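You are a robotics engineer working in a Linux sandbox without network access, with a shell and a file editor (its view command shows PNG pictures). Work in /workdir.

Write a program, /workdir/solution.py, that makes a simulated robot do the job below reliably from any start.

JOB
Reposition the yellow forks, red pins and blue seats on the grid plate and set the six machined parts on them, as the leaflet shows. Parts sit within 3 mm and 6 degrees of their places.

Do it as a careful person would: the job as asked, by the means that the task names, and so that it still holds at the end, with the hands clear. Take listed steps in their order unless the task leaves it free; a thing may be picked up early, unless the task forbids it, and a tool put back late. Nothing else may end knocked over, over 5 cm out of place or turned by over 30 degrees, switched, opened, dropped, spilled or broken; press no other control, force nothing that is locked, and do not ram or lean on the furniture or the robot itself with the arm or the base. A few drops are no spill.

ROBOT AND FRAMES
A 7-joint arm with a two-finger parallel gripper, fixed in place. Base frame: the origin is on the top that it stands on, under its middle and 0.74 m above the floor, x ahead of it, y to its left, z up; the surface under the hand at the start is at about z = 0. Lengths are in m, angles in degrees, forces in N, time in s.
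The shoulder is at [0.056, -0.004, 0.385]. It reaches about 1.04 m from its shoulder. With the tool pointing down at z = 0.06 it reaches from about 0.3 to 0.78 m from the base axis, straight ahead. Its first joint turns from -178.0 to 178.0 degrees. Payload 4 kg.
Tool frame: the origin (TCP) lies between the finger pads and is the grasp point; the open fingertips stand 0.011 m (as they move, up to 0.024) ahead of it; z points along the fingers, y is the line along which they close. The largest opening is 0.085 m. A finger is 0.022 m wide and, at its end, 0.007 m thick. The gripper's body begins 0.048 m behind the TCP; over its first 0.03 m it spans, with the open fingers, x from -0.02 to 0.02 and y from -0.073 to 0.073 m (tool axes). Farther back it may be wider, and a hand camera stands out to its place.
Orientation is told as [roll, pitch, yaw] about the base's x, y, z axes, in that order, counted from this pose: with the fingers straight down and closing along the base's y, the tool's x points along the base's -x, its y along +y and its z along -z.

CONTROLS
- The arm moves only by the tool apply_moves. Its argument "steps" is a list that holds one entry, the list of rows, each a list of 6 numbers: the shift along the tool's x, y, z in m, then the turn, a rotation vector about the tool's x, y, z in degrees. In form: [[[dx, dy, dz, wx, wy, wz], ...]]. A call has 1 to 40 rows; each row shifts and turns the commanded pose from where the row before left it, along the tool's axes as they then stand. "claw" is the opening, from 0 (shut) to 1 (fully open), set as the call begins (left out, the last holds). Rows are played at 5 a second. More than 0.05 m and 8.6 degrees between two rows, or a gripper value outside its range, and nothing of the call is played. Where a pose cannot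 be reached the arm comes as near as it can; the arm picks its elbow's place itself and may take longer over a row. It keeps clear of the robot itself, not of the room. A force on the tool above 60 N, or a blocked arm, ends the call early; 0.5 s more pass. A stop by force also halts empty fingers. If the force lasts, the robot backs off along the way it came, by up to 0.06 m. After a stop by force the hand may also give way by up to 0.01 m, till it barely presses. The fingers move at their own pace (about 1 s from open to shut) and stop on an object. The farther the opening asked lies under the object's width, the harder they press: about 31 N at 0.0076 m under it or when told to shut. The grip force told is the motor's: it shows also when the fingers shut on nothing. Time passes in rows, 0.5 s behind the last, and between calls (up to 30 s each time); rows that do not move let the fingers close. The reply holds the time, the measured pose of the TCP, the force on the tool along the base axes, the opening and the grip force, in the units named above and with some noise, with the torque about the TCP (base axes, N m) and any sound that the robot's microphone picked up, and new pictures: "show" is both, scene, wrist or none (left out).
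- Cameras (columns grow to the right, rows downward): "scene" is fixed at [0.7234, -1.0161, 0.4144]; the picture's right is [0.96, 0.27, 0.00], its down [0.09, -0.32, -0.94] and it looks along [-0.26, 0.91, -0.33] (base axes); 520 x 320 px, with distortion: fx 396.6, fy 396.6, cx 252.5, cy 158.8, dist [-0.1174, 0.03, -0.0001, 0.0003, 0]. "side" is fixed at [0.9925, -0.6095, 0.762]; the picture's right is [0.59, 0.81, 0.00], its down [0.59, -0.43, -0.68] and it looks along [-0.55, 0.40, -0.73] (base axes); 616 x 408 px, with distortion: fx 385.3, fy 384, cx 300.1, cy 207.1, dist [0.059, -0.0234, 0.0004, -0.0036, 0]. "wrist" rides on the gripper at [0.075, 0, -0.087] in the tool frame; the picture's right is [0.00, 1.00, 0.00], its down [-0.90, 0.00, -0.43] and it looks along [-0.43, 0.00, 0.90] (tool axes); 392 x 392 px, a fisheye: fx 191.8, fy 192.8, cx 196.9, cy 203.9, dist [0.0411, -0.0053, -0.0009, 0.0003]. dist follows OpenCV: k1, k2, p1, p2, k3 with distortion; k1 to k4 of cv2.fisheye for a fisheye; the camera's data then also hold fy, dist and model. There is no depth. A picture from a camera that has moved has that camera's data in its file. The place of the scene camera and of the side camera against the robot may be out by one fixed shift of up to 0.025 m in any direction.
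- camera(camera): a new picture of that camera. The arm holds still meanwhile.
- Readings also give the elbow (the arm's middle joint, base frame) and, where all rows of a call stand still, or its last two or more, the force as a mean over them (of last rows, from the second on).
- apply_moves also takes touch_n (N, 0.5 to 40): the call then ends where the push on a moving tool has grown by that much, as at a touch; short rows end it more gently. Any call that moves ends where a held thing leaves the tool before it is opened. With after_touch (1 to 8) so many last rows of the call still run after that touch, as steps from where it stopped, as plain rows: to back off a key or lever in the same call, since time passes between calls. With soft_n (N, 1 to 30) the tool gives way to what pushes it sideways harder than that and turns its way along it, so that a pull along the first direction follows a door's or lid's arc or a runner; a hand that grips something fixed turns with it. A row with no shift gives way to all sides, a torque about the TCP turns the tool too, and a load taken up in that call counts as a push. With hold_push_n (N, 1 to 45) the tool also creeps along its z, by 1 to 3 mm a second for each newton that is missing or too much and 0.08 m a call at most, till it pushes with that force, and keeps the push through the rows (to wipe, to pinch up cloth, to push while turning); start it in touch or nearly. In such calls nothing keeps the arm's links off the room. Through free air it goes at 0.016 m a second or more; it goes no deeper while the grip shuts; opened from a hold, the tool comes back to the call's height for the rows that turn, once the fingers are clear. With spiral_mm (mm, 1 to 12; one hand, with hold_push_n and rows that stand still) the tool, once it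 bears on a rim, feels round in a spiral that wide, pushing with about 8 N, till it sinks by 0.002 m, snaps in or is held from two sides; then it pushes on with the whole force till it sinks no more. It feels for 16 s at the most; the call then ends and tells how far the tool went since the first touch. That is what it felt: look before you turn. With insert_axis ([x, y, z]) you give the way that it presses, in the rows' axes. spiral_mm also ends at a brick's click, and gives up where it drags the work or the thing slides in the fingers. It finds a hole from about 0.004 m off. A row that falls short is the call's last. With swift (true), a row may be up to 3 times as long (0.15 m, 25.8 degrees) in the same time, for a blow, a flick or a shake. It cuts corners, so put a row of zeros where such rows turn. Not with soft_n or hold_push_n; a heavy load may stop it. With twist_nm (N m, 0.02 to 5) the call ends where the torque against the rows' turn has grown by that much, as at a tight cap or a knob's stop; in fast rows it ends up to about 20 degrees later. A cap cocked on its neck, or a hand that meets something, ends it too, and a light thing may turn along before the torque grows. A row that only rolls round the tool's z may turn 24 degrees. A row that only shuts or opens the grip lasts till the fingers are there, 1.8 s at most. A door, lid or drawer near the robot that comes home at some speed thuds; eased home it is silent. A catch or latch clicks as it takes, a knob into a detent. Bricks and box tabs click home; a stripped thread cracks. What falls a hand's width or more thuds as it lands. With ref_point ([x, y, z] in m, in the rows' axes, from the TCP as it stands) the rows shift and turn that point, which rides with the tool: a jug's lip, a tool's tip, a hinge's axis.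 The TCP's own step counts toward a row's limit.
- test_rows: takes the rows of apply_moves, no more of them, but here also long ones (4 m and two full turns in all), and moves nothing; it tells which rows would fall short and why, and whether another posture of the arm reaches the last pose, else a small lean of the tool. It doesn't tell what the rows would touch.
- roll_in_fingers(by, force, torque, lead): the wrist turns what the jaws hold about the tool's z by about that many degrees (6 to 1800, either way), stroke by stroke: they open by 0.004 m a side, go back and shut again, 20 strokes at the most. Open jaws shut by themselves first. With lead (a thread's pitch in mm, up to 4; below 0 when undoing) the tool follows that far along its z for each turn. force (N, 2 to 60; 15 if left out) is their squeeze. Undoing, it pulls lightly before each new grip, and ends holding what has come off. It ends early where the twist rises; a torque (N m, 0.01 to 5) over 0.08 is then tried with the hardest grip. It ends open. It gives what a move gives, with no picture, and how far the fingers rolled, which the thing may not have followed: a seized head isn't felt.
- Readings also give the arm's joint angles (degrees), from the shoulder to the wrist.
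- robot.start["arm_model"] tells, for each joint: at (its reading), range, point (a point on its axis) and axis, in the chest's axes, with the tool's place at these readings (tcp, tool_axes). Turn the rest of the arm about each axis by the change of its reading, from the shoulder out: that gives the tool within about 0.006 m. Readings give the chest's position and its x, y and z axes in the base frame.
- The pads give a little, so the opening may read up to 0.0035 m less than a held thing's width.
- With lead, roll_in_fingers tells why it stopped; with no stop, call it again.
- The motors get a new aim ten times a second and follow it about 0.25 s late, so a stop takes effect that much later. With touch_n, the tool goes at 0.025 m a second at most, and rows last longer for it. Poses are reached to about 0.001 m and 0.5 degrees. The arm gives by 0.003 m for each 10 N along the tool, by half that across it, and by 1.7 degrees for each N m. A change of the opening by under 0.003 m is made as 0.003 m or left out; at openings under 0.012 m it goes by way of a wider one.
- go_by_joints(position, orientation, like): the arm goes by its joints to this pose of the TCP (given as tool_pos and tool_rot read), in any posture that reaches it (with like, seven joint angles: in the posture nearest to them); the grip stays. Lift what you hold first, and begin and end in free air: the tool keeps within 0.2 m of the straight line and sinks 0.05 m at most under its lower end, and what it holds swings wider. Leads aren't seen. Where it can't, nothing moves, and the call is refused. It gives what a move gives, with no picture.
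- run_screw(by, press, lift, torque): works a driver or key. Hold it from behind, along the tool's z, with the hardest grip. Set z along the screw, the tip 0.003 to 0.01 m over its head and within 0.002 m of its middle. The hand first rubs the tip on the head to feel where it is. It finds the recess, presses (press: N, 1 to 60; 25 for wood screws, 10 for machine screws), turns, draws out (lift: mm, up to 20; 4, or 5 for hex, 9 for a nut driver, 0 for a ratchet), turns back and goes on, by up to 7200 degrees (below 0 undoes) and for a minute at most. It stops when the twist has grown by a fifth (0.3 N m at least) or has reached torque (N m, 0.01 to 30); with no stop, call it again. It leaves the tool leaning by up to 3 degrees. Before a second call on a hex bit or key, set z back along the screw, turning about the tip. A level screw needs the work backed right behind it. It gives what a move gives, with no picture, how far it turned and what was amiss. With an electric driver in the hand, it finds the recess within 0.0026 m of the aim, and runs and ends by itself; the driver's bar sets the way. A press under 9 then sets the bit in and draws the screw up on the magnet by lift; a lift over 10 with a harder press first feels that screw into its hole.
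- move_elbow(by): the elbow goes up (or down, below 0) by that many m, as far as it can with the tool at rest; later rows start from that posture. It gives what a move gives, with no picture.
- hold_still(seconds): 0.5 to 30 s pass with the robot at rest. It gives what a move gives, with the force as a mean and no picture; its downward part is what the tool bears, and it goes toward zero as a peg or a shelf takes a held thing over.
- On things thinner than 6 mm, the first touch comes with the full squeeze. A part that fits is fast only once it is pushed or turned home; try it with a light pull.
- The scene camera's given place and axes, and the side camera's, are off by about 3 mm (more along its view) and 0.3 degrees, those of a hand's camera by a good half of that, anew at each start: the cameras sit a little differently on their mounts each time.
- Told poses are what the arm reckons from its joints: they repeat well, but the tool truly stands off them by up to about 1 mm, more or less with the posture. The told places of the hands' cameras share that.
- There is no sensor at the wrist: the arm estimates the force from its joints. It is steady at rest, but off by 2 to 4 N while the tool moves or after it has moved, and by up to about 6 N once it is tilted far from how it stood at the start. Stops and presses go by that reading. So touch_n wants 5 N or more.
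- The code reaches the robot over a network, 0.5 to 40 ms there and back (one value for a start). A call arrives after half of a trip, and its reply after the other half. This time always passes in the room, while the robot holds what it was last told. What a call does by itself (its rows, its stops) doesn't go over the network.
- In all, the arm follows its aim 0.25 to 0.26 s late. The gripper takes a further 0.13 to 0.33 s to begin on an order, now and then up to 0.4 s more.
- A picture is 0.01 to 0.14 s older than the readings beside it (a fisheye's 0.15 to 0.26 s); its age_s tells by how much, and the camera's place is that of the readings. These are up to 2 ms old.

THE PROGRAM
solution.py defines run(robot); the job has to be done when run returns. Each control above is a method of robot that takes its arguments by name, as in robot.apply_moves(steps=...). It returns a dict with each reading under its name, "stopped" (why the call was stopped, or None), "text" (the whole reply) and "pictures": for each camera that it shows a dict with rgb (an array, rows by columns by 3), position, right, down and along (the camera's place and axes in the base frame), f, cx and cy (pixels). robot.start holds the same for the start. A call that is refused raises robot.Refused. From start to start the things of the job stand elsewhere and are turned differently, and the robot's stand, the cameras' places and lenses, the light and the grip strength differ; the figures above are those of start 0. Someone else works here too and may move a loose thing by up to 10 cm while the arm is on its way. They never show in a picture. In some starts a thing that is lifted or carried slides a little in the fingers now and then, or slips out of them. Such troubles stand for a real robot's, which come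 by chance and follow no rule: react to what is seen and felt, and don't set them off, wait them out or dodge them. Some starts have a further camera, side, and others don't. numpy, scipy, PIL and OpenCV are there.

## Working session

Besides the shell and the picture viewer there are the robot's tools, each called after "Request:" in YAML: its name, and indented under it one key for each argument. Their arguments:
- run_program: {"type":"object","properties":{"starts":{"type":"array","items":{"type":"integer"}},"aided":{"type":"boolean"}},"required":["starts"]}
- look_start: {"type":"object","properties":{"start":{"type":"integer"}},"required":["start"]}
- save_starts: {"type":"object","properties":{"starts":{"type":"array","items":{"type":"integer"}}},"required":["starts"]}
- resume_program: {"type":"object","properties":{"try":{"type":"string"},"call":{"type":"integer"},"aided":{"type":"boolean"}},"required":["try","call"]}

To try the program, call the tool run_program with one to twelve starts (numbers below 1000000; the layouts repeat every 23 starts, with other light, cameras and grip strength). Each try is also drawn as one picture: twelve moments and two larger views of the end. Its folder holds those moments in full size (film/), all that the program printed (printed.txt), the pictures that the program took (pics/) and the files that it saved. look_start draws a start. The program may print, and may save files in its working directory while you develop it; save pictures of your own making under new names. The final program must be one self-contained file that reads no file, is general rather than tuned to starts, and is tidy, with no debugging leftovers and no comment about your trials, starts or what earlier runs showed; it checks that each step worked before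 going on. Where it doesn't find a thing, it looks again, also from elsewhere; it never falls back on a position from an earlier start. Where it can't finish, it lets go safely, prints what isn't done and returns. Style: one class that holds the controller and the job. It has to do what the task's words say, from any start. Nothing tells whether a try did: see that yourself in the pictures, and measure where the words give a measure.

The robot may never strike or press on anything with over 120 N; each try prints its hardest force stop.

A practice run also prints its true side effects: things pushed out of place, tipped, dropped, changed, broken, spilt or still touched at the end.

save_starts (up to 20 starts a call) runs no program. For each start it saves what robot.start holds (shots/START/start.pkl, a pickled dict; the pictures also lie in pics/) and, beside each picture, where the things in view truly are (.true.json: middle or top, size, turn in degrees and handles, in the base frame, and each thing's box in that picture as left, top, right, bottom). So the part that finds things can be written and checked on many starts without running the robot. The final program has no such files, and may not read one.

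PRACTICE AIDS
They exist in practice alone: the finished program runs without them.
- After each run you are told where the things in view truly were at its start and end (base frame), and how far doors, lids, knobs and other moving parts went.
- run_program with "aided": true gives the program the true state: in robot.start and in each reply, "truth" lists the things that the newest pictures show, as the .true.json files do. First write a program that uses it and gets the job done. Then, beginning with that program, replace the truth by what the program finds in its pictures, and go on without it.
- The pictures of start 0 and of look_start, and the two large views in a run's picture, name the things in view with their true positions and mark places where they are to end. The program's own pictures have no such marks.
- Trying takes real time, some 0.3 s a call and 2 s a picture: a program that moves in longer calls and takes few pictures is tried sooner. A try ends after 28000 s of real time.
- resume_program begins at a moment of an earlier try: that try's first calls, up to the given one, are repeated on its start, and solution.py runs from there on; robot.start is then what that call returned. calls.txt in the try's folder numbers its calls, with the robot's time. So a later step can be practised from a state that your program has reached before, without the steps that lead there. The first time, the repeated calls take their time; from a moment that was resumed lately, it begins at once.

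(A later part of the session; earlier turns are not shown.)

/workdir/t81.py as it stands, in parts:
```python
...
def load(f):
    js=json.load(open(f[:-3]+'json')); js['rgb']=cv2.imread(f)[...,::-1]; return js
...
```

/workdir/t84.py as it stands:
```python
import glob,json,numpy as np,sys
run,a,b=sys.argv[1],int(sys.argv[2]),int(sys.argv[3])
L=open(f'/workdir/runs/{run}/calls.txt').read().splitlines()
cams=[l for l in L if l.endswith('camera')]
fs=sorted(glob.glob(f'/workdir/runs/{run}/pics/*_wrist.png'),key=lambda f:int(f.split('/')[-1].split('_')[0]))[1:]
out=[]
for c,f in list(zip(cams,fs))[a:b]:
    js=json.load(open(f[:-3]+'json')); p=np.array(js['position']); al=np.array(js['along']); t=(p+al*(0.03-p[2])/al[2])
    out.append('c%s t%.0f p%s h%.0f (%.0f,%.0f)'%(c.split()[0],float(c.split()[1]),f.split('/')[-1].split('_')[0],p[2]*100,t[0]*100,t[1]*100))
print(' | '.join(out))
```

Request:
run_program:
  starts: [1080,1081,230001,1083,1084,1085,1086,1087,1088,1089,1090,1091]

```text
start 1080: the program ran to its end; ended at 724 s after 379 calls; force stops 0; side effects: none; picture: runs/048_start1080/film.png
truly, at the start (base frame, m): yellow fork middle [0.25, 0.301, 0.045], turned 180.0 degrees; yellow fork middle [0.454, 0.422, 0.018], turned -14.0 degrees; red locating pin middle [0.268, 0.421, 0.024], turned -93.0 degrees; red locating pin middle [0.416, 0.459, 0.024], turned -22.0 degrees; red locating pin middle [0.266, 0.463, 0.024], turned -91.0 degrees; red locating pin middle [0.328, 0.396, 0.012], turned 2.0 degrees; blue seat middle [0.363, 0.052, 0.019], turned -180.0 degrees; blue seat middle [0.519, 0.044, 0.019], turned -177.0 degrees; blue seat middle [0.625, 0.071, 0.018], turned 58.0 degrees; brass shaft middle [0.703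, 0.384, 0.012], turned -164.0 degrees; pillow block middle [0.653, 0.27, 0.022], turned 87.0 degrees; black tie bar middle [0.781, 0.25, 0.008], turned 56.0 degrees; brass bush middle [0.197, 0.438, 0.02], turned 171.0 degrees; steel bush middle [-0.003, 0.275, 0.02], turned 113.0 degrees; nylon bush middle [0.135, 0.204, 0.02], turned 162.0 degrees; leaflet middle [0.448, -0.087, 0.133], turned -179.0 degrees
truly, at the end (base frame, m): yellow fork middle [0.464, 0.155, 0.045], turned -90.0 degrees; yellow fork middle [0.576, 0.154, 0.045], turned 90.0 degrees; red locating pin middle [0.46, 0.305, 0.031], turned -91.0 degrees; red locating pin middle [0.58, 0.305, 0.031], turned 66.0 degrees; red locating pin middle [0.52, 0.305, 0.031], turned -151.0 degrees; red locating pin middle [0.4, 0.245, 0.031], turned 116.0 degrees; blue seat middle [0.34, 0.125, 0.025], turned -177.0 degrees; blue seat middle [0.28, 0.185, 0.025], turned 7.0 degrees; blue seat middle [0.22, 0.125, 0.025], turned 133.0 degrees; brass shaft middle [0.52, 0.154, 0.066], turned 180.0 degrees; pillow block middle [0.551, 0.305, 0.058], turned -180.0 degrees; black tie bar middle [0.43, 0.275, 0.044], turned -135.0 degrees; brass bush middle [0.339, 0.125, 0.052], turned -41.0 degrees; steel bush middle [0.28, 0.185, 0.052], turned 98.0 degrees; nylon bush middle [0.219, 0.124, 0.052], turned 131.0 degrees; leaflet middle [0.448, -0.087, 0.133], turned -179.0 degrees
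All is in place.

start 1081: the program ran to its end; ended at 603 s after 323 calls; force stops 0; side effects: none; picture: runs/048_start1081/film.png
truly, at the start (base frame, m): yellow fork middle [0.406, -0.347, 0.018], turned 158.0 degrees; yellow fork middle [0.494, -0.363, 0.018], turned 58.0 degrees; red locating pin middle [0.661, -0.216, 0.031], turned -60.0 degrees; red locating pin middle [0.381, 0.068, 0.012], turned 53.0 degrees; red locating pin middle [0.424, -0.255, 0.024], turned 0.0 degrees; red locating pin middle [0.815, -0.209, 0.024], turned 173.0 degrees; blue seat middle [0.386, 0.125, 0.018], turned 133.0 degrees; blue seat middle [0.687, -0.073, 0.018], turned 69.0 degrees; blue seat middle [0.373, -0.198, 0.019], turned 137.0 degrees; brass shaft middle [0.292, 0.181, 0.012], turned -55.0 degrees; pillow block middle [0.324, 0.038, 0.022], turned 30.0 degrees; black tie bar middle [0.173, -0.025, 0.008], turned -50.0 degrees; brass bush middle [0.755, -0.405, 0.02], turned -8.0 degrees; steel bush middle [0.701, -0.358, 0.02], turned 176.0 degrees; nylon bush middle [0.861, -0.316, 0.02], turned -75.0 degrees
truly, at the end (base frame, m): yellow fork middle [0.552, -0.065, 0.045], turned 45.0 degrees; yellow fork middle [0.473, 0.015, 0.045], turned -135.0 degrees; red locating pin middle [0.45, -0.173, 0.031], turned -41.0 degrees; red locating pin middle [0.364, -0.089, 0.031], turned -163.0 degrees; red locating pin middle [0.407, -0.131, 0.031], turned 16.0 degrees; red locating pin middle [0.534, -0.173, 0.031], turned 115.0 degrees; blue seat middle [0.661, -0.13, 0.025], turned 82.0 degrees; blue seat middle [0.746, -0.216, 0.025], turned -7.0 degrees; blue seat middle [0.661, -0.216, 0.025], turned -83.0 degrees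; brass shaft middle [0.513, -0.025, 0.066], turned 135.0 degrees; pillow block middle [0.385, -0.11, 0.058], turned -45.0 degrees; black tie bar middle [0.493, -0.174, 0.044], turned 0.0 degrees; brass bush middle [0.661, -0.13, 0.052], turned -22.0 degrees; steel bush middle [0.661, -0.216, 0.052], turned 176.0 degrees; nylon bush middle [0.746, -0.215, 0.052], turned -107.0 degrees; leaflet middle [0.785, 0.049, 0.133], turned -49.0 degrees
All is in place.

start 230001: the program ran to its end; ended at 609 s after 323 calls; force stops 0; side effects: none; picture: runs/048_start230001/film.png
truly, at the start (base frame, m): yellow fork middle [0.3, -0.049, 0.045], turned -180.0 degrees; yellow fork middle [0.3, -0.109, 0.045], turned -180.0 degrees; red locating pin middle [0.706, -0.17, 0.024], turned 17.0 degrees; red locating pin middle [0.477, 0.065, 0.024], turned 94.0 degrees; red locating pin middle [0.384, 0.031, 0.024], turned 28.0 degrees; red locating pin middle [0.644, -0.323, 0.012], turned 0.0 degrees; blue seat middle [0.876, -0.087, 0.018], turned -148.0 degrees; blue seat middle [0.77, 0.085, 0.018], turned 151.0 degrees; blue seat middle [0.332, 0.154, 0.018], turned 172.0 degrees; brass shaft middle [0.769, -0.189, 0.012], turned -94.0 degrees; pillow block middle [0.882, -0.211, 0.022], turned 157.0 degrees; black tie bar middle [0.713, -0.077, 0.008], turned 94.0 degrees; brass bush middle [0.396, 0.105, 0.02], turned 91.0 degrees; steel bush middle [0.189, 0.115, 0.02], turned 44.0 degrees; nylon bush middle [0.21, -0.239, 0.02], turned 143.0 degrees
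truly, at the end (base frame, m): yellow fork middle [0.626, -0.195, 0.045], turned 91.0 degrees; yellow fork middle [0.514, -0.195, 0.045], turned -90.0 degrees; red locating pin middle [0.51, -0.045, 0.031], turned 17.0 degrees; red locating pin middle [0.57, -0.044, 0.031], turned 78.0 degrees; red locating pin middle [0.63, -0.045, 0.031], turned -150.0 degrees; red locating pin middle [0.45, -0.105, 0.031], turned -85.0 degrees; blue seat middle [0.27, -0.225, 0.025], turned 73.0 degrees; blue seat middle [0.33, -0.165, 0.025], turned -148.0 degrees; blue seat middle [0.39, -0.225, 0.025], turned 49.0 degrees; brass shaft middle [0.57, -0.195, 0.066], turned 0.0 degrees; pillow block middle [0.601, -0.044, 0.058], turned 180.0 degrees; black tie bar middle [0.48, -0.076, 0.044], turned -135.0 degrees; brass bush middle [0.391, -0.226, 0.052], turned -11.0 degrees; steel bush middle [0.33, -0.166, 0.052], turned -106.0 degrees; nylon bush middle [0.271, -0.225, 0.052], turned 68.0 degrees; leaflet middle [0.471, -0.452, 0.133], turned -177.0 degrees
All is in place.

start 1083: the program ran to its end; ended at 737 s after 417 calls; force stops 0; side effects: none; picture: runs/048_start1083/film.png
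truly, at the start (base frame, m): yellow fork middle [0.108, 0.407, 0.018], turned 108.0 degrees; yellow fork middle [0.3, 0.191, 0.045], turned 180.0 degrees; red locating pin middle [0.448, 0.027, 0.024], turned -89.0 degrees; red locating pin middle [0.715, 0.156, 0.024], turned -82.0 degrees; red locating pin middle [0.568, 0.018, 0.024], turned -18.0 degrees; red locating pin middle [0.521, 0.42, 0.024], turned -92.0 degrees; blue seat middle [0.453, 0.326, 0.019], turned 1.0 degrees; blue seat middle [0.689, 0.012, 0.019], turned 34.0 degrees; blue seat middle [0.359, 0.313, 0.018], turned 129.0 degrees; brass shaft middle [0.794, 0.054, 0.012], turned 102.0 degrees; pillow block middle [0.821, 0.178, 0.022], turned -159.0 degrees; black tie bar middle [0.784, 0.318, 0.008], turned -44.0 degrees; brass bush middle [0.054, 0.376, 0.02], turned -37.0 degrees; steel bush middle [0.202, 0.176, 0.02], turned -148.0 degrees; nylon bush middle [0.203, 0.093, 0.02], turned -161.0 degrees
truly, at the end (base frame, m): yellow fork middle [0.626, 0.105, 0.045], turned 90.0 degrees; yellow fork middle [0.514, 0.105, 0.045], turned -90.0 degrees; red locating pin middle [0.63, 0.255, 0.031], turned -1.0 degrees; red locating pin middle [0.45, 0.195, 0.031], turned -176.0 degrees; red locating pin middle [0.57, 0.255, 0.031], turned -124.0 degrees; red locating pin middle [0.511, 0.255, 0.031], turned -123.0 degrees; blue seat middle [0.39, 0.075, 0.025], turned -161.0 degrees; blue seat middle [0.33, 0.135, 0.025], turned -147.0 degrees; blue seat middle [0.27, 0.075, 0.025], turned 42.0 degrees; brass shaft middle [0.571, 0.105, 0.066], turned 0.0 degrees; pillow block middle [0.601, 0.255, 0.058], turned 0.0 degrees; black tie bar middle [0.481, 0.226, 0.044], turned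 -135.0 degrees; brass bush middle [0.39, 0.075, 0.052], turned -23.0 degrees; steel bush middle [0.33, 0.135, 0.052], turned -89.0 degrees; nylon bush middle [0.271, 0.076, 0.052], turned -57.0 degrees; leaflet middle [0.537, -0.129, 0.133], turned -177.0 degrees
Trying again: the pillow block slipped.
All is in place.

start 1084: the program ran to its end; ended at 673 s after 361 calls; force stops 0; side effects: none; picture: runs/048_start1084/film.png
truly, at the start (base frame, m): yellow fork middle [0.221, 0.468, 0.018], turned 121.0 degrees; yellow fork middle [0.25, 0.241, 0.045], turned -180.0 degrees; red locating pin middle [0.168, 0.238, 0.024], turned -73.0 degrees; red locating pin middle [0.503, 0.078, 0.024], turned -12.0 degrees; red locating pin middle [0.466, 0.45, 0.024], turned 91.0 degrees; red locating pin middle [0.132, 0.393, 0.012], turned -56.0 degrees; blue seat middle [0.618, 0.446, 0.018], turned 2.0 degrees; blue seat middle [0.364, 0.379, 0.019], turned -2.0 degrees; blue seat middle [0.339, 0.069, 0.018], turned -19.0 degrees; brass shaft middle [0.82, 0.078, 0.012], turned 90.0 degrees; pillow block middle [0.7, 0.499, 0.022], turned -106.0 degrees; black tie bar middle [0.743, 0.208, 0.008], turned 166.0 degrees; brass bush middle [0.221, 0.376, 0.02], turned -17.0 degrees; steel bush middle [0.117, 0.431, 0.02], turned 7.0 degrees; nylon bush middle [0.098, 0.271, 0.02], turned -164.0 degrees; leaflet middle [0.369, -0.087, 0.133], turned 179.0 degrees
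truly, at the end (base frame, m): yellow fork middle [0.464, 0.155, 0.045], turned -90.0 degrees; yellow fork middle [0.576, 0.155, 0.045], turned 90.0 degrees; red locating pin middle [0.58, 0.305, 0.031], turned 87.0 degrees; red locating pin middle [0.46, 0.305, 0.031], turned -103.0 degrees; red locating pin middle [0.4, 0.245, 0.031], turned 122.0 degrees; red locating pin middle [0.52, 0.305, 0.031], turned 101.0 degrees; blue seat middle [0.22, 0.125, 0.025], turned -119.0 degrees; blue seat middle [0.28, 0.185, 0.025], turned 71.0 degrees; blue seat middle [0.34, 0.125, 0.025], turned -50.0 degrees; brass shaft middle [0.52, 0.155, 0.066], turned 1.0 degrees; pillow block middle [0.551, 0.305, 0.058], turned 0.0 degrees; black tie bar middle [0.43, 0.275, 0.044], turned -135.0 degrees; brass bush middle [0.34, 0.126, 0.052], turned -90.0 degrees; steel bush middle [0.28, 0.186, 0.052], turned 7.0 degrees; nylon bush middle [0.221, 0.126, 0.052], turned 162.0 degrees; leaflet middle [0.369, -0.087, 0.133], turned 179.0 degrees
Trying again: the fork slipped.
All is in place.

start 1085: the program ran to its end; ended at 710 s after 355 calls; force stops 0; side effects: none; picture: runs/048_start1085/film.png
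truly, at the start (base frame, m): yellow fork middle [0.3, 0.301, 0.045], turned 180.0 degrees; yellow fork middle [0.419, 0.052, 0.011], turned 0.0 degrees; red locating pin middle [0.217, 0.257, 0.024], turned 144.0 degrees; red locating pin middle [0.175, 0.166, 0.012], turned -93.0 degrees; red locating pin middle [0.58, 0.438, 0.024], turned 48.0 degrees; red locating pin middle [0.395, 0.357, 0.024], turned 5.0 degrees; blue seat middle [0.653, 0.051, 0.019], turned -1.0 degrees; blue seat middle [0.79, 0.275, 0.018], turned -6.0 degrees; blue seat middle [0.512, 0.412, 0.018], turned 19.0 degrees; brass shaft middle [0.874, 0.171, 0.012], turned 132.0 degrees; pillow block middle [0.783, -0.024, 0.022], turned -154.0 degrees; black tie bar middle [0.813, 0.338, 0.008], turned 178.0 degrees; brass bush middle [0.09, 0.27, 0.02], turned -145.0 degrees; steel bush middle [0.401, 0.433, 0.02], turned 16.0 degrees; nylon bush middle [0.34, 0.392, 0.02], turned -167.0 degrees; leaflet middle [0.431, -0.087, 0.133], turned 177.0 degrees
truly, at the end (base frame, m): yellow fork middle [0.514, 0.155, 0.045], turned -90.0 degrees; yellow fork middle [0.626, 0.155, 0.045], turned 90.0 degrees; red locating pin middle [0.57, 0.305, 0.031], turned 72.0 degrees; red locating pin middle [0.451, 0.245, 0.031], turned 76.0 degrees; red locating pin middle [0.511, 0.305, 0.031], turned 98.0 degrees; blue seat middle [0.33, 0.185, 0.025], turned -146.0 degrees; blue seat middle [0.39, 0.125, 0.025], turned -158.0 degrees; blue seat middle [0.27, 0.125, 0.025], turned -28.0 degrees; brass shaft middle [0.57, 0.154, 0.066], turned -180.0 degrees; pillow block middle [0.6, 0.305, 0.058], turned 180.0 degrees; black tie bar middle [0.481, 0.276, 0.044], turned 45.0 degrees; brass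 bush middle [0.391, 0.125, 0.052], turned -145.0 degrees; steel bush middle [0.33, 0.186, 0.052], turned 17.0 degrees; nylon bush middle [0.271, 0.125, 0.052], turned 132.0 degrees; leaflet middle [0.431, -0.087, 0.133], turned 177.0 degrees
All is in place.

start 1086: the program ran to its end; ended at 898 s after 482 calls; force stops 0; side effects: none; picture: runs/048_start1086/film.png
truly, at the start (base frame, m): yellow fork middle [0.823, 0.211, 0.018], turned -77.0 degrees; yellow fork middle [0.714, 0.135, 0.028], turned 19.0 degrees; red locating pin middle [0.263, 0.513, 0.024], turned -46.0 degrees; red locating pin middle [0.225, 0.171, 0.012], turned -90.0 degrees; red locating pin middle [0.378, 0.104, 0.012], turned 0.0 degrees; red locating pin middle [0.264, 0.225, 0.024], turned 42.0 degrees; blue seat middle [0.606, 0.432, 0.018], turned 32.0 degrees; blue seat middle [0.366, 0.05, 0.018], turned 54.0 degrees; blue seat middle [0.463, 0.449, 0.019], turned -2.0 degrees; brass shaft middle [0.075, 0.261, 0.012], turned 1.0 degrees; pillow block middle [0.188, 0.533, 0.022], turned -71.0 degrees; black tie bar middle [0.262, 0.003, 0.008], turned 143.0 degrees; brass bush middle [0.515, 0.146, 0.02], turned -161.0 degrees; steel bush middle [0.826, 0.329, 0.02], turned 16.0 degrees; nylon bush middle [0.855, 0.128, 0.02], turned 168.0 degrees; leaflet middle [0.519, 0.6, 0.133], turned -4.0 degrees
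truly, at the end (base frame, m): yellow fork middle [0.324, 0.345, 0.045], turned -90.0 degrees; yellow fork middle [0.436, 0.345, 0.045], turned 90.0 degrees; red locating pin middle [0.44, 0.195, 0.031], turned 133.0 degrees; red locating pin middle [0.38, 0.195, 0.031], turned -154.0 degrees; red locating pin middle [0.5, 0.255, 0.031], turned -139.0 degrees; red locating pin middle [0.32, 0.195, 0.031], turned 28.0 degrees; blue seat middle [0.68, 0.375, 0.025], turned -57.0 degrees; blue seat middle [0.56, 0.375, 0.025], turned 28.0 degrees; blue seat middle [0.62, 0.316, 0.025], turned -169.0 degrees; brass shaft middle [0.38, 0.344, 0.066], turned 0.0 degrees; pillow block middle [0.35, 0.195, 0.058], turned 180.0 degrees; black tie bar middle [0.471, 0.226, 0.044], turned -135.0 degrees; brass bush middle [0.56, 0.375, 0.052], turned -160.0 degrees; steel bush middle [0.62, 0.316, 0.052], turned -31.0 degrees; nylon bush middle [0.681, 0.375, 0.052], turned 75.0 degrees; leaflet middle [0.519, 0.6, 0.133], turned -4.0 degrees
Trying again: the steel bush slipped.
Trying again: the nylon bush slipped.
All is in place.

start 1087: the program ran to its end; ended at 738 s after 387 calls; force stops 0; side effects: none; picture: runs/048_start1087/film.png
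truly, at the start (base frame, m): yellow fork middle [0.683, 0.001, 0.018], turned -48.0 degrees; yellow fork middle [0.75, 0.159, 0.045], turned 0.0 degrees; red locating pin middle [0.49, 0.0, 0.012], turned 19.0 degrees; red locating pin middle [0.655, 0.364, 0.012], turned -5.0 degrees; red locating pin middle [0.618, 0.03, 0.012], turned 117.0 degrees; red locating pin middle [0.863, 0.115, 0.024], turned -120.0 degrees; blue seat middle [0.384, 0.024, 0.019], turned 176.0 degrees; blue seat middle [0.374, 0.329, 0.018], turned 179.0 degrees; blue seat middle [0.582, 0.349, 0.019], turned -3.0 degrees; brass shaft middle [0.262, 0.441, 0.012], turned 26.0 degrees; pillow block middle [0.322, 0.151, 0.022], turned 95.0 degrees; black tie bar middle [0.265, 0.033, 0.008], turned -80.0 degrees; brass bush middle [0.791, -0.07, 0.02], turned 178.0 degrees; steel bush middle [0.928, 0.051, 0.02], turned 8.0 degrees; nylon bush middle [0.927, 0.168, 0.02], turned -23.0 degrees
truly, at the end (base frame, m): yellow fork middle [0.424, 0.245, 0.045], turned -90.0 degrees; yellow fork middle [0.536, 0.245, 0.045], turned 90.0 degrees; red locating pin middle [0.54, 0.095, 0.031], turned 170.0 degrees; red locating pin middle [0.6, 0.155, 0.031], turned 102.0 degrees; red locating pin middle [0.42, 0.095, 0.031], turned 52.0 degrees; red locating pin middle [0.48, 0.095, 0.031], turned 121.0 degrees; blue seat middle [0.66, 0.275, 0.025], turned -53.0 degrees; blue seat middle [0.78, 0.275, 0.025], turned -141.0 degrees; blue seat middle [0.72, 0.215, 0.025], turned -144.0 degrees; brass shaft middle [0.48, 0.245, 0.066], turned 0.0 degrees; pillow block middle [0.451, 0.096, 0.058], turned 0.0 degrees; black tie bar middle [0.571, 0.125, 0.044], turned -135.0 degrees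; brass bush middle [0.661, 0.275, 0.052], turned 177.0 degrees; steel bush middle [0.721, 0.215, 0.052], turned -6.0 degrees; nylon bush middle [0.78, 0.276, 0.052], turned -40.0 degrees; leaflet middle [0.61, 0.509, 0.133], turned 0.0 degrees
Trying again: the grip on the pin failed.
All is in place.

start 1088: the program ran to its end; ended at 771 s after 393 calls; force stops 0; side effects: none; picture: runs/048_start1088/film.png
truly, at the start (base frame, m): yellow fork middle [0.364, 0.214, 0.018], turned 176.0 degrees; yellow fork middle [0.431, 0.065, 0.045], turned -135.0 degrees; red locating pin middle [0.662, 0.053, 0.024], turned -62.0 degrees; red locating pin middle [0.628, 0.451, 0.024], turned 179.0 degrees; red locating pin middle [0.475, 0.275, 0.024], turned 11.0 degrees; red locating pin middle [0.349, 0.146, 0.012], turned -33.0 degrees; blue seat middle [0.825, 0.191, 0.019], turned 47.0 degrees; blue seat middle [0.561, 0.374, 0.018], turned 67.0 degrees; blue seat middle [0.258, 0.163, 0.018], turned -52.0 degrees; brass shaft middle [0.826, 0.402, 0.012], turned 151.0 degrees; pillow block middle [0.457, 0.378, 0.022], turned -54.0 degrees; black tie bar middle [0.548, 0.49, 0.008], turned 174.0 degrees; brass bush middle [0.325, -0.053, 0.02], turned -131.0 degrees; steel bush middle [0.317, 0.038, 0.02], turned -129.0 degrees; nylon bush middle [0.226, -0.02, 0.02], turned -108.0 degrees; leaflet middle [0.734, -0.076, 0.133], turned -136.0 degrees
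truly, at the end (base frame, m): yellow fork middle [0.642, 0.155, 0.045], turned -45.0 degrees; yellow fork middle [0.722, 0.234, 0.045], turned 135.0 degrees; red locating pin middle [0.534, 0.259, 0.031], turned -166.0 degrees; red locating pin middle [0.576, 0.301, 0.031], turned -29.0 degrees; red locating pin middle [0.619, 0.343, 0.031], turned 117.0 degrees; red locating pin middle [0.534, 0.174, 0.031], turned 132.0 degrees; blue seat middle [0.492, -0.039, 0.025], turned -56.0 degrees; blue seat middle [0.492, 0.046, 0.025], turned -174.0 degrees; blue seat middle [0.576, 0.046, 0.025], turned 157.0 degrees; brass shaft middle [0.683, 0.195, 0.066], turned -136.0 degrees; pillow block middle [0.598, 0.323, 0.058], turned 45.0 degrees; black tie bar middle [0.534, 0.216, 0.044], turned 90.0 degrees; brass bush middle [0.577, 0.046, 0.052], turned 125.0 degrees; steel bush middle [0.492, 0.046, 0.052], turned 127.0 degrees; nylon bush middle [0.492, -0.039, 0.052], turned 105.0 degrees; leaflet middle [0.734, -0.076, 0.133], turned -136.0 degrees
Trying again: the shaft slipped.
Trying again: the shaft slipped.
All is in place.

start 1089: the program ran to its end; ended at 673 s after 363 calls; force stops 0; side effects: none; picture: runs/048_start1089/film.png
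truly, at the start (base frame, m): yellow fork middle [0.7, -0.251, 0.045], turned 0.0 degrees; yellow fork middle [0.578, -0.34, 0.018], turned 103.0 degrees; red locating pin middle [0.372, -0.373, 0.024], turned 150.0 degrees; red locating pin middle [0.495, -0.022, 0.024], turned 122.0 degrees; red locating pin middle [0.68, -0.324, 0.024], turned -90.0 degrees; red locating pin middle [0.473, -0.361, 0.024], turned 49.0 degrees; blue seat middle [0.331, -0.004, 0.019], turned 5.0 degrees; blue seat middle [0.669, -0.002, 0.019], turned 1.0 degrees; blue seat middle [0.61, -0.135, 0.025], turned 0.0 degrees; brass shaft middle [0.106, -0.233, 0.012], turned -18.0 degrees; pillow block middle [0.2, -0.078, 0.022], turned 117.0 degrees; black tie bar middle [0.311, -0.445, 0.008], turned -106.0 degrees; brass bush middle [0.803, -0.222, 0.02], turned 128.0 degrees; steel bush middle [0.862, -0.382, 0.02], turned -142.0 degrees; nylon bush middle [0.873, -0.22, 0.02], turned -24.0 degrees
truly, at the end (base frame, m): yellow fork middle [0.374, -0.105, 0.045], turned -90.0 degrees; yellow fork middle [0.486, -0.105, 0.045], turned 90.0 degrees; red locating pin middle [0.431, -0.255, 0.031], turned -74.0 degrees; red locating pin middle [0.49, -0.255, 0.031], turned 44.0 degrees; red locating pin middle [0.55, -0.194, 0.031], turned 76.0 degrees; red locating pin middle [0.371, -0.255, 0.031], turned 33.0 degrees; blue seat middle [0.73, -0.074, 0.025], turned -86.0 degrees; blue seat middle [0.67, -0.135, 0.025], turned -34.0 degrees; blue seat middle [0.61, -0.075, 0.025], turned 164.0 degrees; brass shaft middle [0.431, -0.105, 0.066], turned -180.0 degrees; pillow block middle [0.401, -0.255, 0.058], turned 180.0 degrees; black tie bar middle [0.521, -0.225,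 0.044], turned -135.0 degrees; brass bush middle [0.61, -0.074, 0.052], turned -140.0 degrees; steel bush middle [0.67, -0.135, 0.052], turned -96.0 degrees; nylon bush middle [0.731, -0.074, 0.052], turned 37.0 degrees
All is in place.

start 1090: the program ran to its end; ended at 685 s after 348 calls; force stops 0; side effects: none; picture: runs/048_start1090/film.png
truly, at the start (base frame, m): yellow fork middle [0.75, 0.199, 0.045], turned 0.0 degrees; yellow fork middle [0.98, 0.099, 0.018], turned -56.0 degrees; red locating pin middle [0.311, 0.239, 0.024], turned -14.0 degrees; red locating pin middle [0.316, 0.158, 0.024], turned 7.0 degrees; red locating pin middle [0.532, 0.114, 0.012], turned 175.0 degrees; red locating pin middle [0.643, 0.124, 0.024], turned 92.0 degrees; blue seat middle [0.578, 0.429, 0.018], turned 40.0 degrees; blue seat middle [0.196, 0.391, 0.018], turned -12.0 degrees; blue seat middle [0.738, 0.445, 0.019], turned 6.0 degrees; brass shaft middle [0.218, 0.256, 0.012], turned -168.0 degrees; pillow block middle [0.299, 0.384, 0.022], turned -145.0 degrees; black tie bar middle [0.577, 0.049, 0.008], turned -61.0 degrees; brass bush middle [0.785, 0.046, 0.02], turned 150.0 degrees; steel bush middle [0.671, 0.075, 0.02], turned 81.0 degrees; nylon bush middle [0.855, 0.204, 0.02], turned 170.0 degrees
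truly, at the end (base frame, m): yellow fork middle [0.536, 0.345, 0.045], turned 90.0 degrees; yellow fork middle [0.424, 0.345, 0.045], turned -90.0 degrees; red locating pin middle [0.48, 0.195, 0.031], turned -16.0 degrees; red locating pin middle [0.42, 0.195, 0.031], turned -23.0 degrees; red locating pin middle [0.54, 0.195, 0.031], turned -93.0 degrees; red locating pin middle [0.6, 0.255, 0.031], turned -177.0 degrees; blue seat middle [0.781, 0.375, 0.025], turned -33.0 degrees; blue seat middle [0.66, 0.375, 0.025], turned 91.0 degrees; blue seat middle [0.72, 0.315, 0.025], turned -37.0 degrees; brass shaft middle [0.48, 0.345, 0.066], turned 180.0 degrees; pillow block middle [0.45, 0.196, 0.058], turned 180.0 degrees; black tie bar middle [0.57, 0.226, 0.044], turned -135.0 degrees; brass bush middle [0.66, 0.375, 0.052], turned 91.0 degrees; steel bush middle [0.72, 0.316, 0.052], turned 81.0 degrees; nylon bush middle [0.781, 0.376, 0.052], turned 170.0 degrees; leaflet middle [0.726, 0.59, 0.133], turned -2.0 degrees
All is in place.

start 1091: the program ran to its end; ended at 625 s after 335 calls; force stops 0; side effects: none; picture: runs/048_start1091/film.png
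truly, at the start (base frame, m): yellow fork middle [0.35, 0.201, 0.045], turned 180.0 degrees; yellow fork middle [0.337, 0.277, 0.041], turned 132.0 degrees; red locating pin middle [0.666, -0.024, 0.024], turned 107.0 degrees; red locating pin middle [0.533, 0.3, 0.024], turned -13.0 degrees; red locating pin middle [0.738, 0.185, 0.024], turned 126.0 degrees; red locating pin middle [0.542, 0.391, 0.024], turned -166.0 degrees; blue seat middle [0.497, -0.049, 0.019], turned 3.0 degrees; blue seat middle [0.426, 0.265, 0.018], turned 67.0 degrees; blue seat middle [0.408, -0.029, 0.018], turned -33.0 degrees; brass shaft middle [0.876, 0.13, 0.012], turned -86.0 degrees; pillow block middle [0.783, 0.067, 0.022], turned 67.0 degrees; black tie bar middle [0.777, 0.306, 0.008], turned 144.0 degrees; brass bush middle [0.149, 0.268, 0.02], turned -122.0 degrees; steel bush middle [0.182, 0.159, 0.02], turned 177.0 degrees; nylon bush middle [0.282, -0.033, 0.02], turned 120.0 degrees; leaflet middle [0.406, -0.188, 0.133], turned -175.0 degrees
truly, at the end (base frame, m): yellow fork middle [0.676, 0.055, 0.045], turned 90.0 degrees; yellow fork middle [0.564, 0.055, 0.045], turned -90.0 degrees; red locating pin middle [0.621, 0.205, 0.031], turned 13.0 degrees; red locating pin middle [0.561, 0.205, 0.031], turned -13.0 degrees; red locating pin middle [0.68, 0.205, 0.031], turned -38.0 degrees; red locating pin middle [0.501, 0.145, 0.031], turned -168.0 degrees; blue seat middle [0.38, 0.085, 0.025], turned 168.0 degrees; blue seat middle [0.321, 0.025, 0.025], turned -10.0 degrees; blue seat middle [0.44, 0.025, 0.025], turned -32.0 degrees; brass shaft middle [0.62, 0.056, 0.066], turned -180.0 degrees; pillow block middle [0.651, 0.205, 0.058], turned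 180.0 degrees; black tie bar middle [0.531, 0.176, 0.044], turned 45.0 degrees; brass bush middle [0.44, 0.026, 0.052], turned -109.0 degrees; steel bush middle [0.381, 0.086, 0.052], turned -94.0 degrees; nylon bush middle [0.32, 0.025, 0.052], turned -165.0 degrees; leaflet middle [0.406, -0.188, 0.133], turned -175.0 degrees
Trying again: the seat slipped.
All is in place.
```

```bash
cd /workdir && export OMP_NUM_THREADS=1
cat sheet.py; ls runs/048_start1085/pics | tail -8; python3 t84.py 048_start1085 200 360 | cut -c1-1500; echo; grep -n "claw" runs/048_start1087/calls.txt | head -5 | cut -c1-250; python3 t84.py 048_start1087 60 200 | cut -c1-2000
```

```text
import cv2,numpy as np,sys
run=sys.argv[1]; ims=[]
for n in sys.argv[2:]:
    im=cv2.imread(f'/workdir/runs/{run}/pics/{int(n):03d}_wrist.png'); cv2.putText(im,n,(4,16),0,0.55,(0,255,255),1); ims.append(im[:330])
while len(ims)%3: ims.append(0*ims[0])
cv2.imwrite('/workdir/v/a.png',np.vstack([np.hstack(ims[k:k+3]) for k in range(0,len(ims),3)]))
388_wrist.json
388_wrist.png
394_wrist.json
394_wrist.png
396_wrist.json
396_wrist.png
399_wrist.json
399_wrist.png


c355 t702 p406 h24 (72,21) | c357 t707 p408 h20 (93,17) | c365 t718 p416 h22 (81,26) | c371 t725 p422 h23 (79,27) | c375 t730 p426 h26 (51,25) | c379 t736 p430 h26 (68,30)
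```

```bash
cd /workdir && cat t84.py; rm -f v/a.png; python3 sheet.py 048_start1085 388 394 396; python3 t84.py 048_start1087 0 1000 | cut -c1-2600; sed -n 1,3p runs/048_start1087/calls.txt | cut -c1-200
```

```text
import glob,json,numpy as np,sys
run,a,b=sys.argv[1],int(sys.argv[2]),int(sys.argv[3])
L=open(f'/workdir/runs/{run}/calls.txt').read().splitlines()
cams=[l for l in L if l.endswith('camera')]
fs=sorted(glob.glob(f'/workdir/runs/{run}/pics/*_wrist.png'),key=lambda f:int(f.split('/')[-1].split('_')[0]))[1:]
out=[]
for c,f in list(zip(cams,fs))[a:b]:
    js=json.load(open(f[:-3]+'json')); p=np.array(js['position']); al=np.array(js['along']); t=(p+al*(0.03-p[2])/al[2])
    out.append('c%s t%.0f p%s h%.0f (%.0f,%.0f)'%(c.split()[0],float(c.split()[1]),f.split('/')[-1].split('_')[0],p[2]*100,t[0]*100,t[1]*100))
print(' | '.join(out))
c4 t18 p006 h33 (51,27) | c6 t22 p008 h31 (83,31) | c8 t25 p011 h31 (87,7) | c12 t30 p015 h33 (59,7) | c16 t37 p021 h31 (30,-10) | c20 t46 p026 h31 (21,19) | c24 t58 p031 h33 (67,19) | c28 t83 p037 h16 (70,2) | c30 t88 p040 h13 (70,2) | c39 t108 p053 h20 (52,25) | c41 t112 p055 h22 (48,24) | c47 t120 p062 h22 (44,24) | c51 t138 p068 h19 (75,17) | c59 t152 p078 h17 (53,25) | c65 t160 p084 h19 (52,24) | c67 t164 p087 h18 (61,34) | c71 t175 p092 h17 (65,35) | c78 t188 p100 h26 (62,43) | c82 t193 p104 h22 (60,45) | c86 t202 p109 h18 (62,8) | c90 t212 p114 h17 (61,2) | c99 t229 p124 h10 (40,10) | c105 t238 p131 h11 (42,10) | c109 t249 p136 h17 (68,32) | c121 t276 p149 h17 (61,-6) | c125 t285 p154 h13 (64,-7) | c134 t304 p164 h17 (64,20) | c140 t312 p170 h16 (60,16) | c144 t319 p175 h17 (46,-4) | c149 t331 p180 h13 (50,-2) | c158 t348 p190 h17 (57,15) | c164 t356 p197 h16 (54,9) | c169 t367 p202 h20 (87,12) | c181 t387 p218 h19 (48,7) | c187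 t394 p225 h21 (48,9) | c192 t411 p230 h19 (58,35) | c204 t429 p243 h19 (50,-7) | c208 t442 p248 h7 (54,-3) | c217 t459 p257 h19 (76,21) | c224 t485 p265 h19 (72,22) | c228 t493 p269 h7 (38,-3) | c238 t510 p281 h19 (70,26) | c244 t518 p287 h20 (67,27) | c248 t526 p291 h20 (38,33) | c259 t548 p305 h18 (80,28) | c266 t564 p313 h20 (78,27) | c270 t572 p317 h14 (32,17) | c278 t583 p325 h17 (43,10) | c284 t591 p331 h18 (44,10) | c289 t604 p337 h19 (27,3) | c297 t617 p345 h22 (60,15) | c303 t625 p351 h22 (57,13) | c307 t632 p356 h17 (27,45) | c315 t643 p364 h21 (47,24) | c321 t651 p370 h22 (46,25) | c325 t658 p374 h20 (79,-7) | c333 t669 p383 h20 (67,28) | c339 t677 p389 h23 (65,28) | c341 t682 p391 h21 (93,5) | c349 t694 p399 h22 (75,21) | c355 t702 p406 h24 (72,21) | c357 t707 p408 h20 (93,17) | c365 t718 p416 h22 (81,26) | c371 t725 p422 h23 (79,27) | c375 t730 p426 h26 (51,25) | c379 t736 p430 h26 (68,30)
1 12.6 s apply_moves
2 17.0 s go_by_joints
3 18.5 s apply_moves
```

View /workdir/v/a.png

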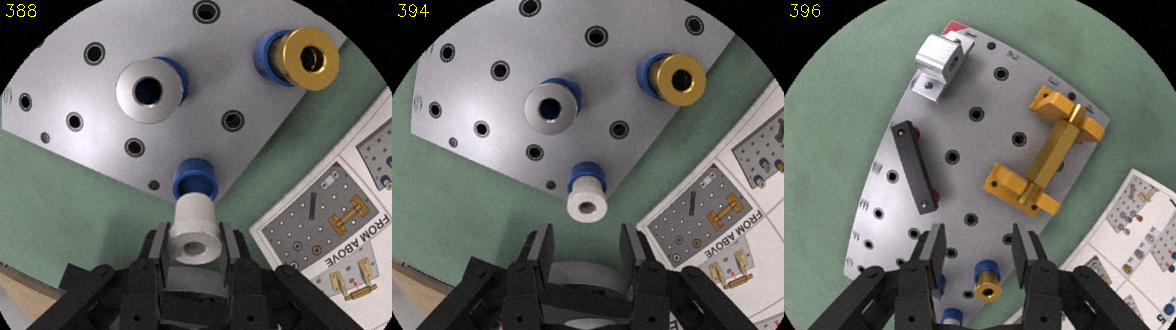

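```bash
cd /workdir && python3 t84.py 048_start1085 30 1000 | cut -c1-900; rm -f v/a.png; python3 - <<'E'
import cv2,numpy as np,glob,json
ims=[]
def add(run,n):
    im=cv2.imread(f'runs/{run}/pics/{n:03d}_wrist.png'); cv2.putText(im,f'{run[9:]} {n}',(4,16),0,0.55,(0,255,255),1); ims.append(im[:330])
for n in (87,92,100,104): add('048_start1087',n)
best=[]
for f in sorted(glob.glob('runs/048_start1085/pics/*_wrist.json')):
    js=json.load(open(f)); p=np.array(js['position']); al=np.array(js['along']); t=(p+al*(0.03-p[2])/al[2]); n=int(f.split('/')[-1][:3])
    if np.hypot(t[0]-0.6,t[1]-0.3)<0.06 and n>230: best.append(n)
print(best)
for n in best[:2]: add('048_start1085',n)
while len(ims)%3: ims.append(0*ims[0])
cv2.imwrite('v/a.png',np.vstack([np.hstack(ims[k:k+3]) for k in range(0,len(ims),3)]))
E
```

```text
c172 t365 p205 h17 (65,5) | c184 t392 p218 h17 (21,46) | c189 t405 p223 h7 (17,50) | c199 t431 p235 h19 (30,22) | c205 t440 p241 h20 (33,19) | c210 t453 p247 h16 (79,27) | c218 t472 p255 h14 (39,13) | c224 t480 p262 h16 (39,12) | c226 t485 p264 h16 (51,42) | c234 t499 p272 h14 (27,13) | c240 t506 p279 h16 (27,12) | c244 t518 p283 h16 (77,-3) | c252 t542 p292 h18 (61,30) | c258 t551 p298 h19 (61,30) | c262 t556 p302 h11 (80,34) | c270 t573 p311 h14 (44,24) | c276 t581 p317 h15 (46,25) | c281 t594 p322 h15 (86,17) | c293 t616 p338 h20 (60,11) | c299 t625 p344 h20 (60,13) | c303 t636 p349 h16 (9,27) | c311 t647 p357 h17 (39,10) | c317 t655 p363 h19 (39,10) | c319 t659 p365 h16 (40,43) | c325 t670 p372 h17 (33,16) | c331 t677 p378 h20 (33,16) | c333 t681 p380 h16 (34,39) | c341 t694 p388 h17 (25,11) | c347 t701 p394 h20 (25,11) | c349 t705 p396 h26 (48,19) | c351 t708 p399 h25 (25,12)
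[292, 298]
```

View /workdir/v/a.png

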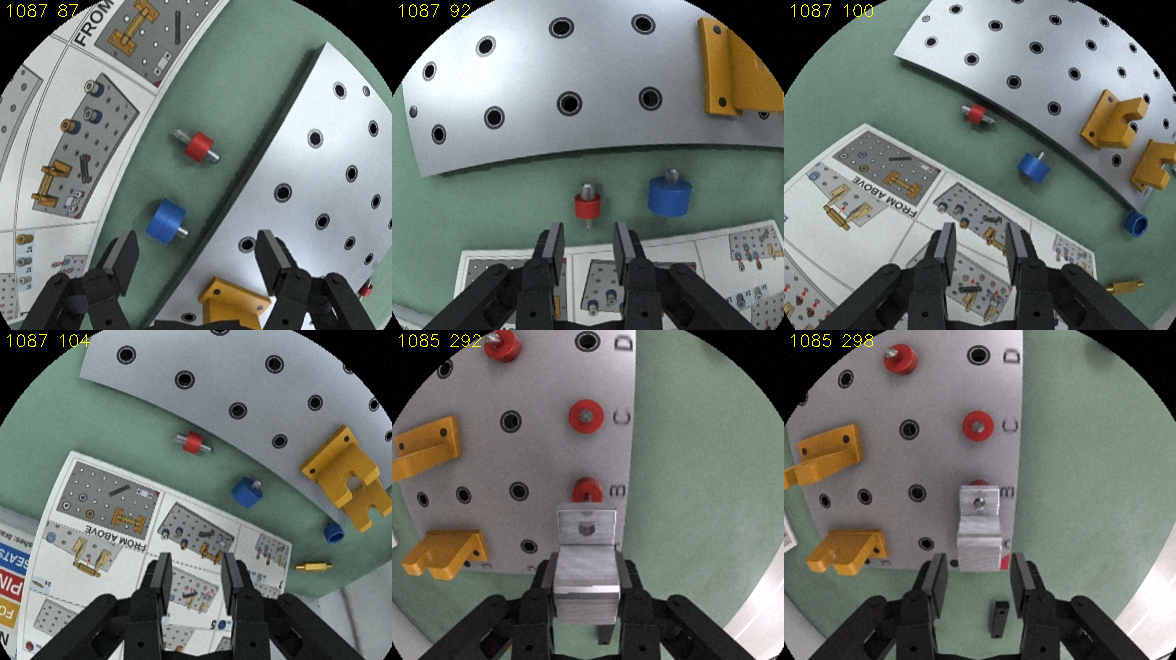

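```bash
cd /workdir && rm -f v/a.png; python3 t84.py 048_start1085 12 32 | cut -c1-900; python3 - <<'E'
import cv2,numpy as np,glob,json,subprocess
best=[]
for f in sorted(glob.glob('runs/048_start1085/pics/*_wrist.json')):
    js=json.load(open(f)); p=np.array(js['position']); al=np.array(js['along']); t=(p+al*(0.03-p[2])/al[2]); n=int(f.split('/')[-1][:3])
    if np.hypot(t[0]-0.63,t[1]-0.305)<0.11 and 60<n<290: best.append(n)
print(best)
subprocess.run(['python3','sheet.py','048_start1085']+[str(n) for n in best[-3:]])
E
```

```text
c61 t142 p079 h19 (30,29) | c69 t155 p088 h17 (52,16) | c75 t163 p095 h19 (52,15) | c79 t170 p099 h17 (22,15) | c83 t181 p104 h11 (20,16) | c95 t200 p118 h11 (23,45) | c99 t208 p123 h13 (20,48) | c108 t227 p133 h18 (63,27) | c114 t235 p140 h16 (57,30) | c119 t246 p146 h16 (21,26) | c127 t263 p155 h15 (64,30) | c133 t271 p161 h16 (64,30) | c137 t289 p166 h18 (39,36) | c145 t303 p175 h17 (51,31) | c152 t328 p183 h18 (51,30) | c154 t332 p185 h18 (58,44) | c162 t344 p194 h16 (45,25) | c168 t352 p200 h18 (44,24) | c172 t365 p205 h17 (65,5) | c184 t392 p218 h17 (21,46)
[133, 140, 155, 161]
```

View /workdir/v/a.png

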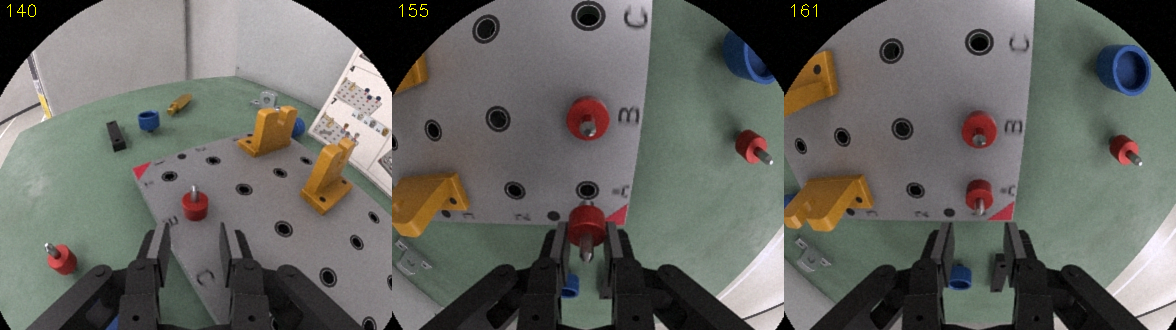

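```bash
cd /workdir && cmp solution.py cache/solution_047.py && echo same && wc -l solution.py && grep -n "open(\|pickle\|truth\|imwrite\|imread\|debug\|TODO\|trial\|np.load\|import " solution.py; grep -n "^class \|^def run" solution.py; grep -n "print(" solution.py; sed -n 1,30p solution.py; tail -8 solution.py; python3 - <<'E'
import glob,random
used={int(f.split('start')[1]) for f in glob.glob('runs/*_start*')}|{int(f.split('/')[1]) for f in glob.glob('shots/*') if f.split('/')[1].isdigit()}
random.seed(7); out=[]
while len(out)<12:
    n=random.randrange(2000,1000000)
    if n not in used and n%23 not in [o%23 for o in out]: out.append(n)
print(out,[n for n in [1069,1070,1071,1072,1073,1074,1075,1076,1077,1078,1079,1080,1081,230001]+list(range(1083,1092)) if len(glob.glob(f'runs/*_start{n}'))>1])
E
```

```text
same
2251 solution.py
10:import collections
11:import functools
12:import itertools
13:from types import SimpleNamespace as Record
15:import cv2
16:import numpy as np
17:from scipy.optimize import least_squares
18:from scipy.spatial.transform import Rotation
1439:class Trouble(Exception):
1443:class FixtureSetter:
2250:def run(robot):
2209:                print(f"Trying again: {trouble}.")
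2233:                print(f"While letting go: {trouble}.")
2244:            print(f"Stopping: {trouble}.")
2247:        print(f"Not done: {', '.join(undone)}." if undone else "All is in place.")
"""Sets up the fixture plate as its leaflet shows.

Every thing is found by fitting its shape to the hand camera's pictures.  A
grip is chosen that suits both where the thing lies and where it belongs; if
there is none, the thing is first set down somewhere handier.  The thing in the
hand and the plate's holes are measured in one picture just before it goes in,
and every step is checked by eye before the next.  Poses are 4 x 4 matrices in
the base frame, lengths are in metres.
"""
import collections
import functools
import itertools
from types import SimpleNamespace as Record

import cv2
import numpy as np
from scipy.optimize import least_squares
from scipy.spatial.transform import Rotation

MM = 0.001
X, Y, Z = np.eye(3)
DOWN = np.diag([-1.0, 1.0, -1.0])


# ---------------------------------------------------------------- geometry

def unit(v):
    v = np.asarray(v, float)
    return v / (np.linalg.norm(v, axis=-1, keepdims=True) + 1e-12)

            print(f"Stopping: {trouble}.")
        self.leave()
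        undone = [f"{p.kind} at {'-'.join(p.holes)}" for p in self.places if not self.filled(p)]
        print(f"Not done: {', '.join(undone)}." if undone else "All is in place.")


def run(robot):
    FixtureSetter(robot).do_job()
[341563, 995908, 160176, 416002, 684554, 52631, 563913, 385452, 613097, 62816, 227127, 440485] []
```

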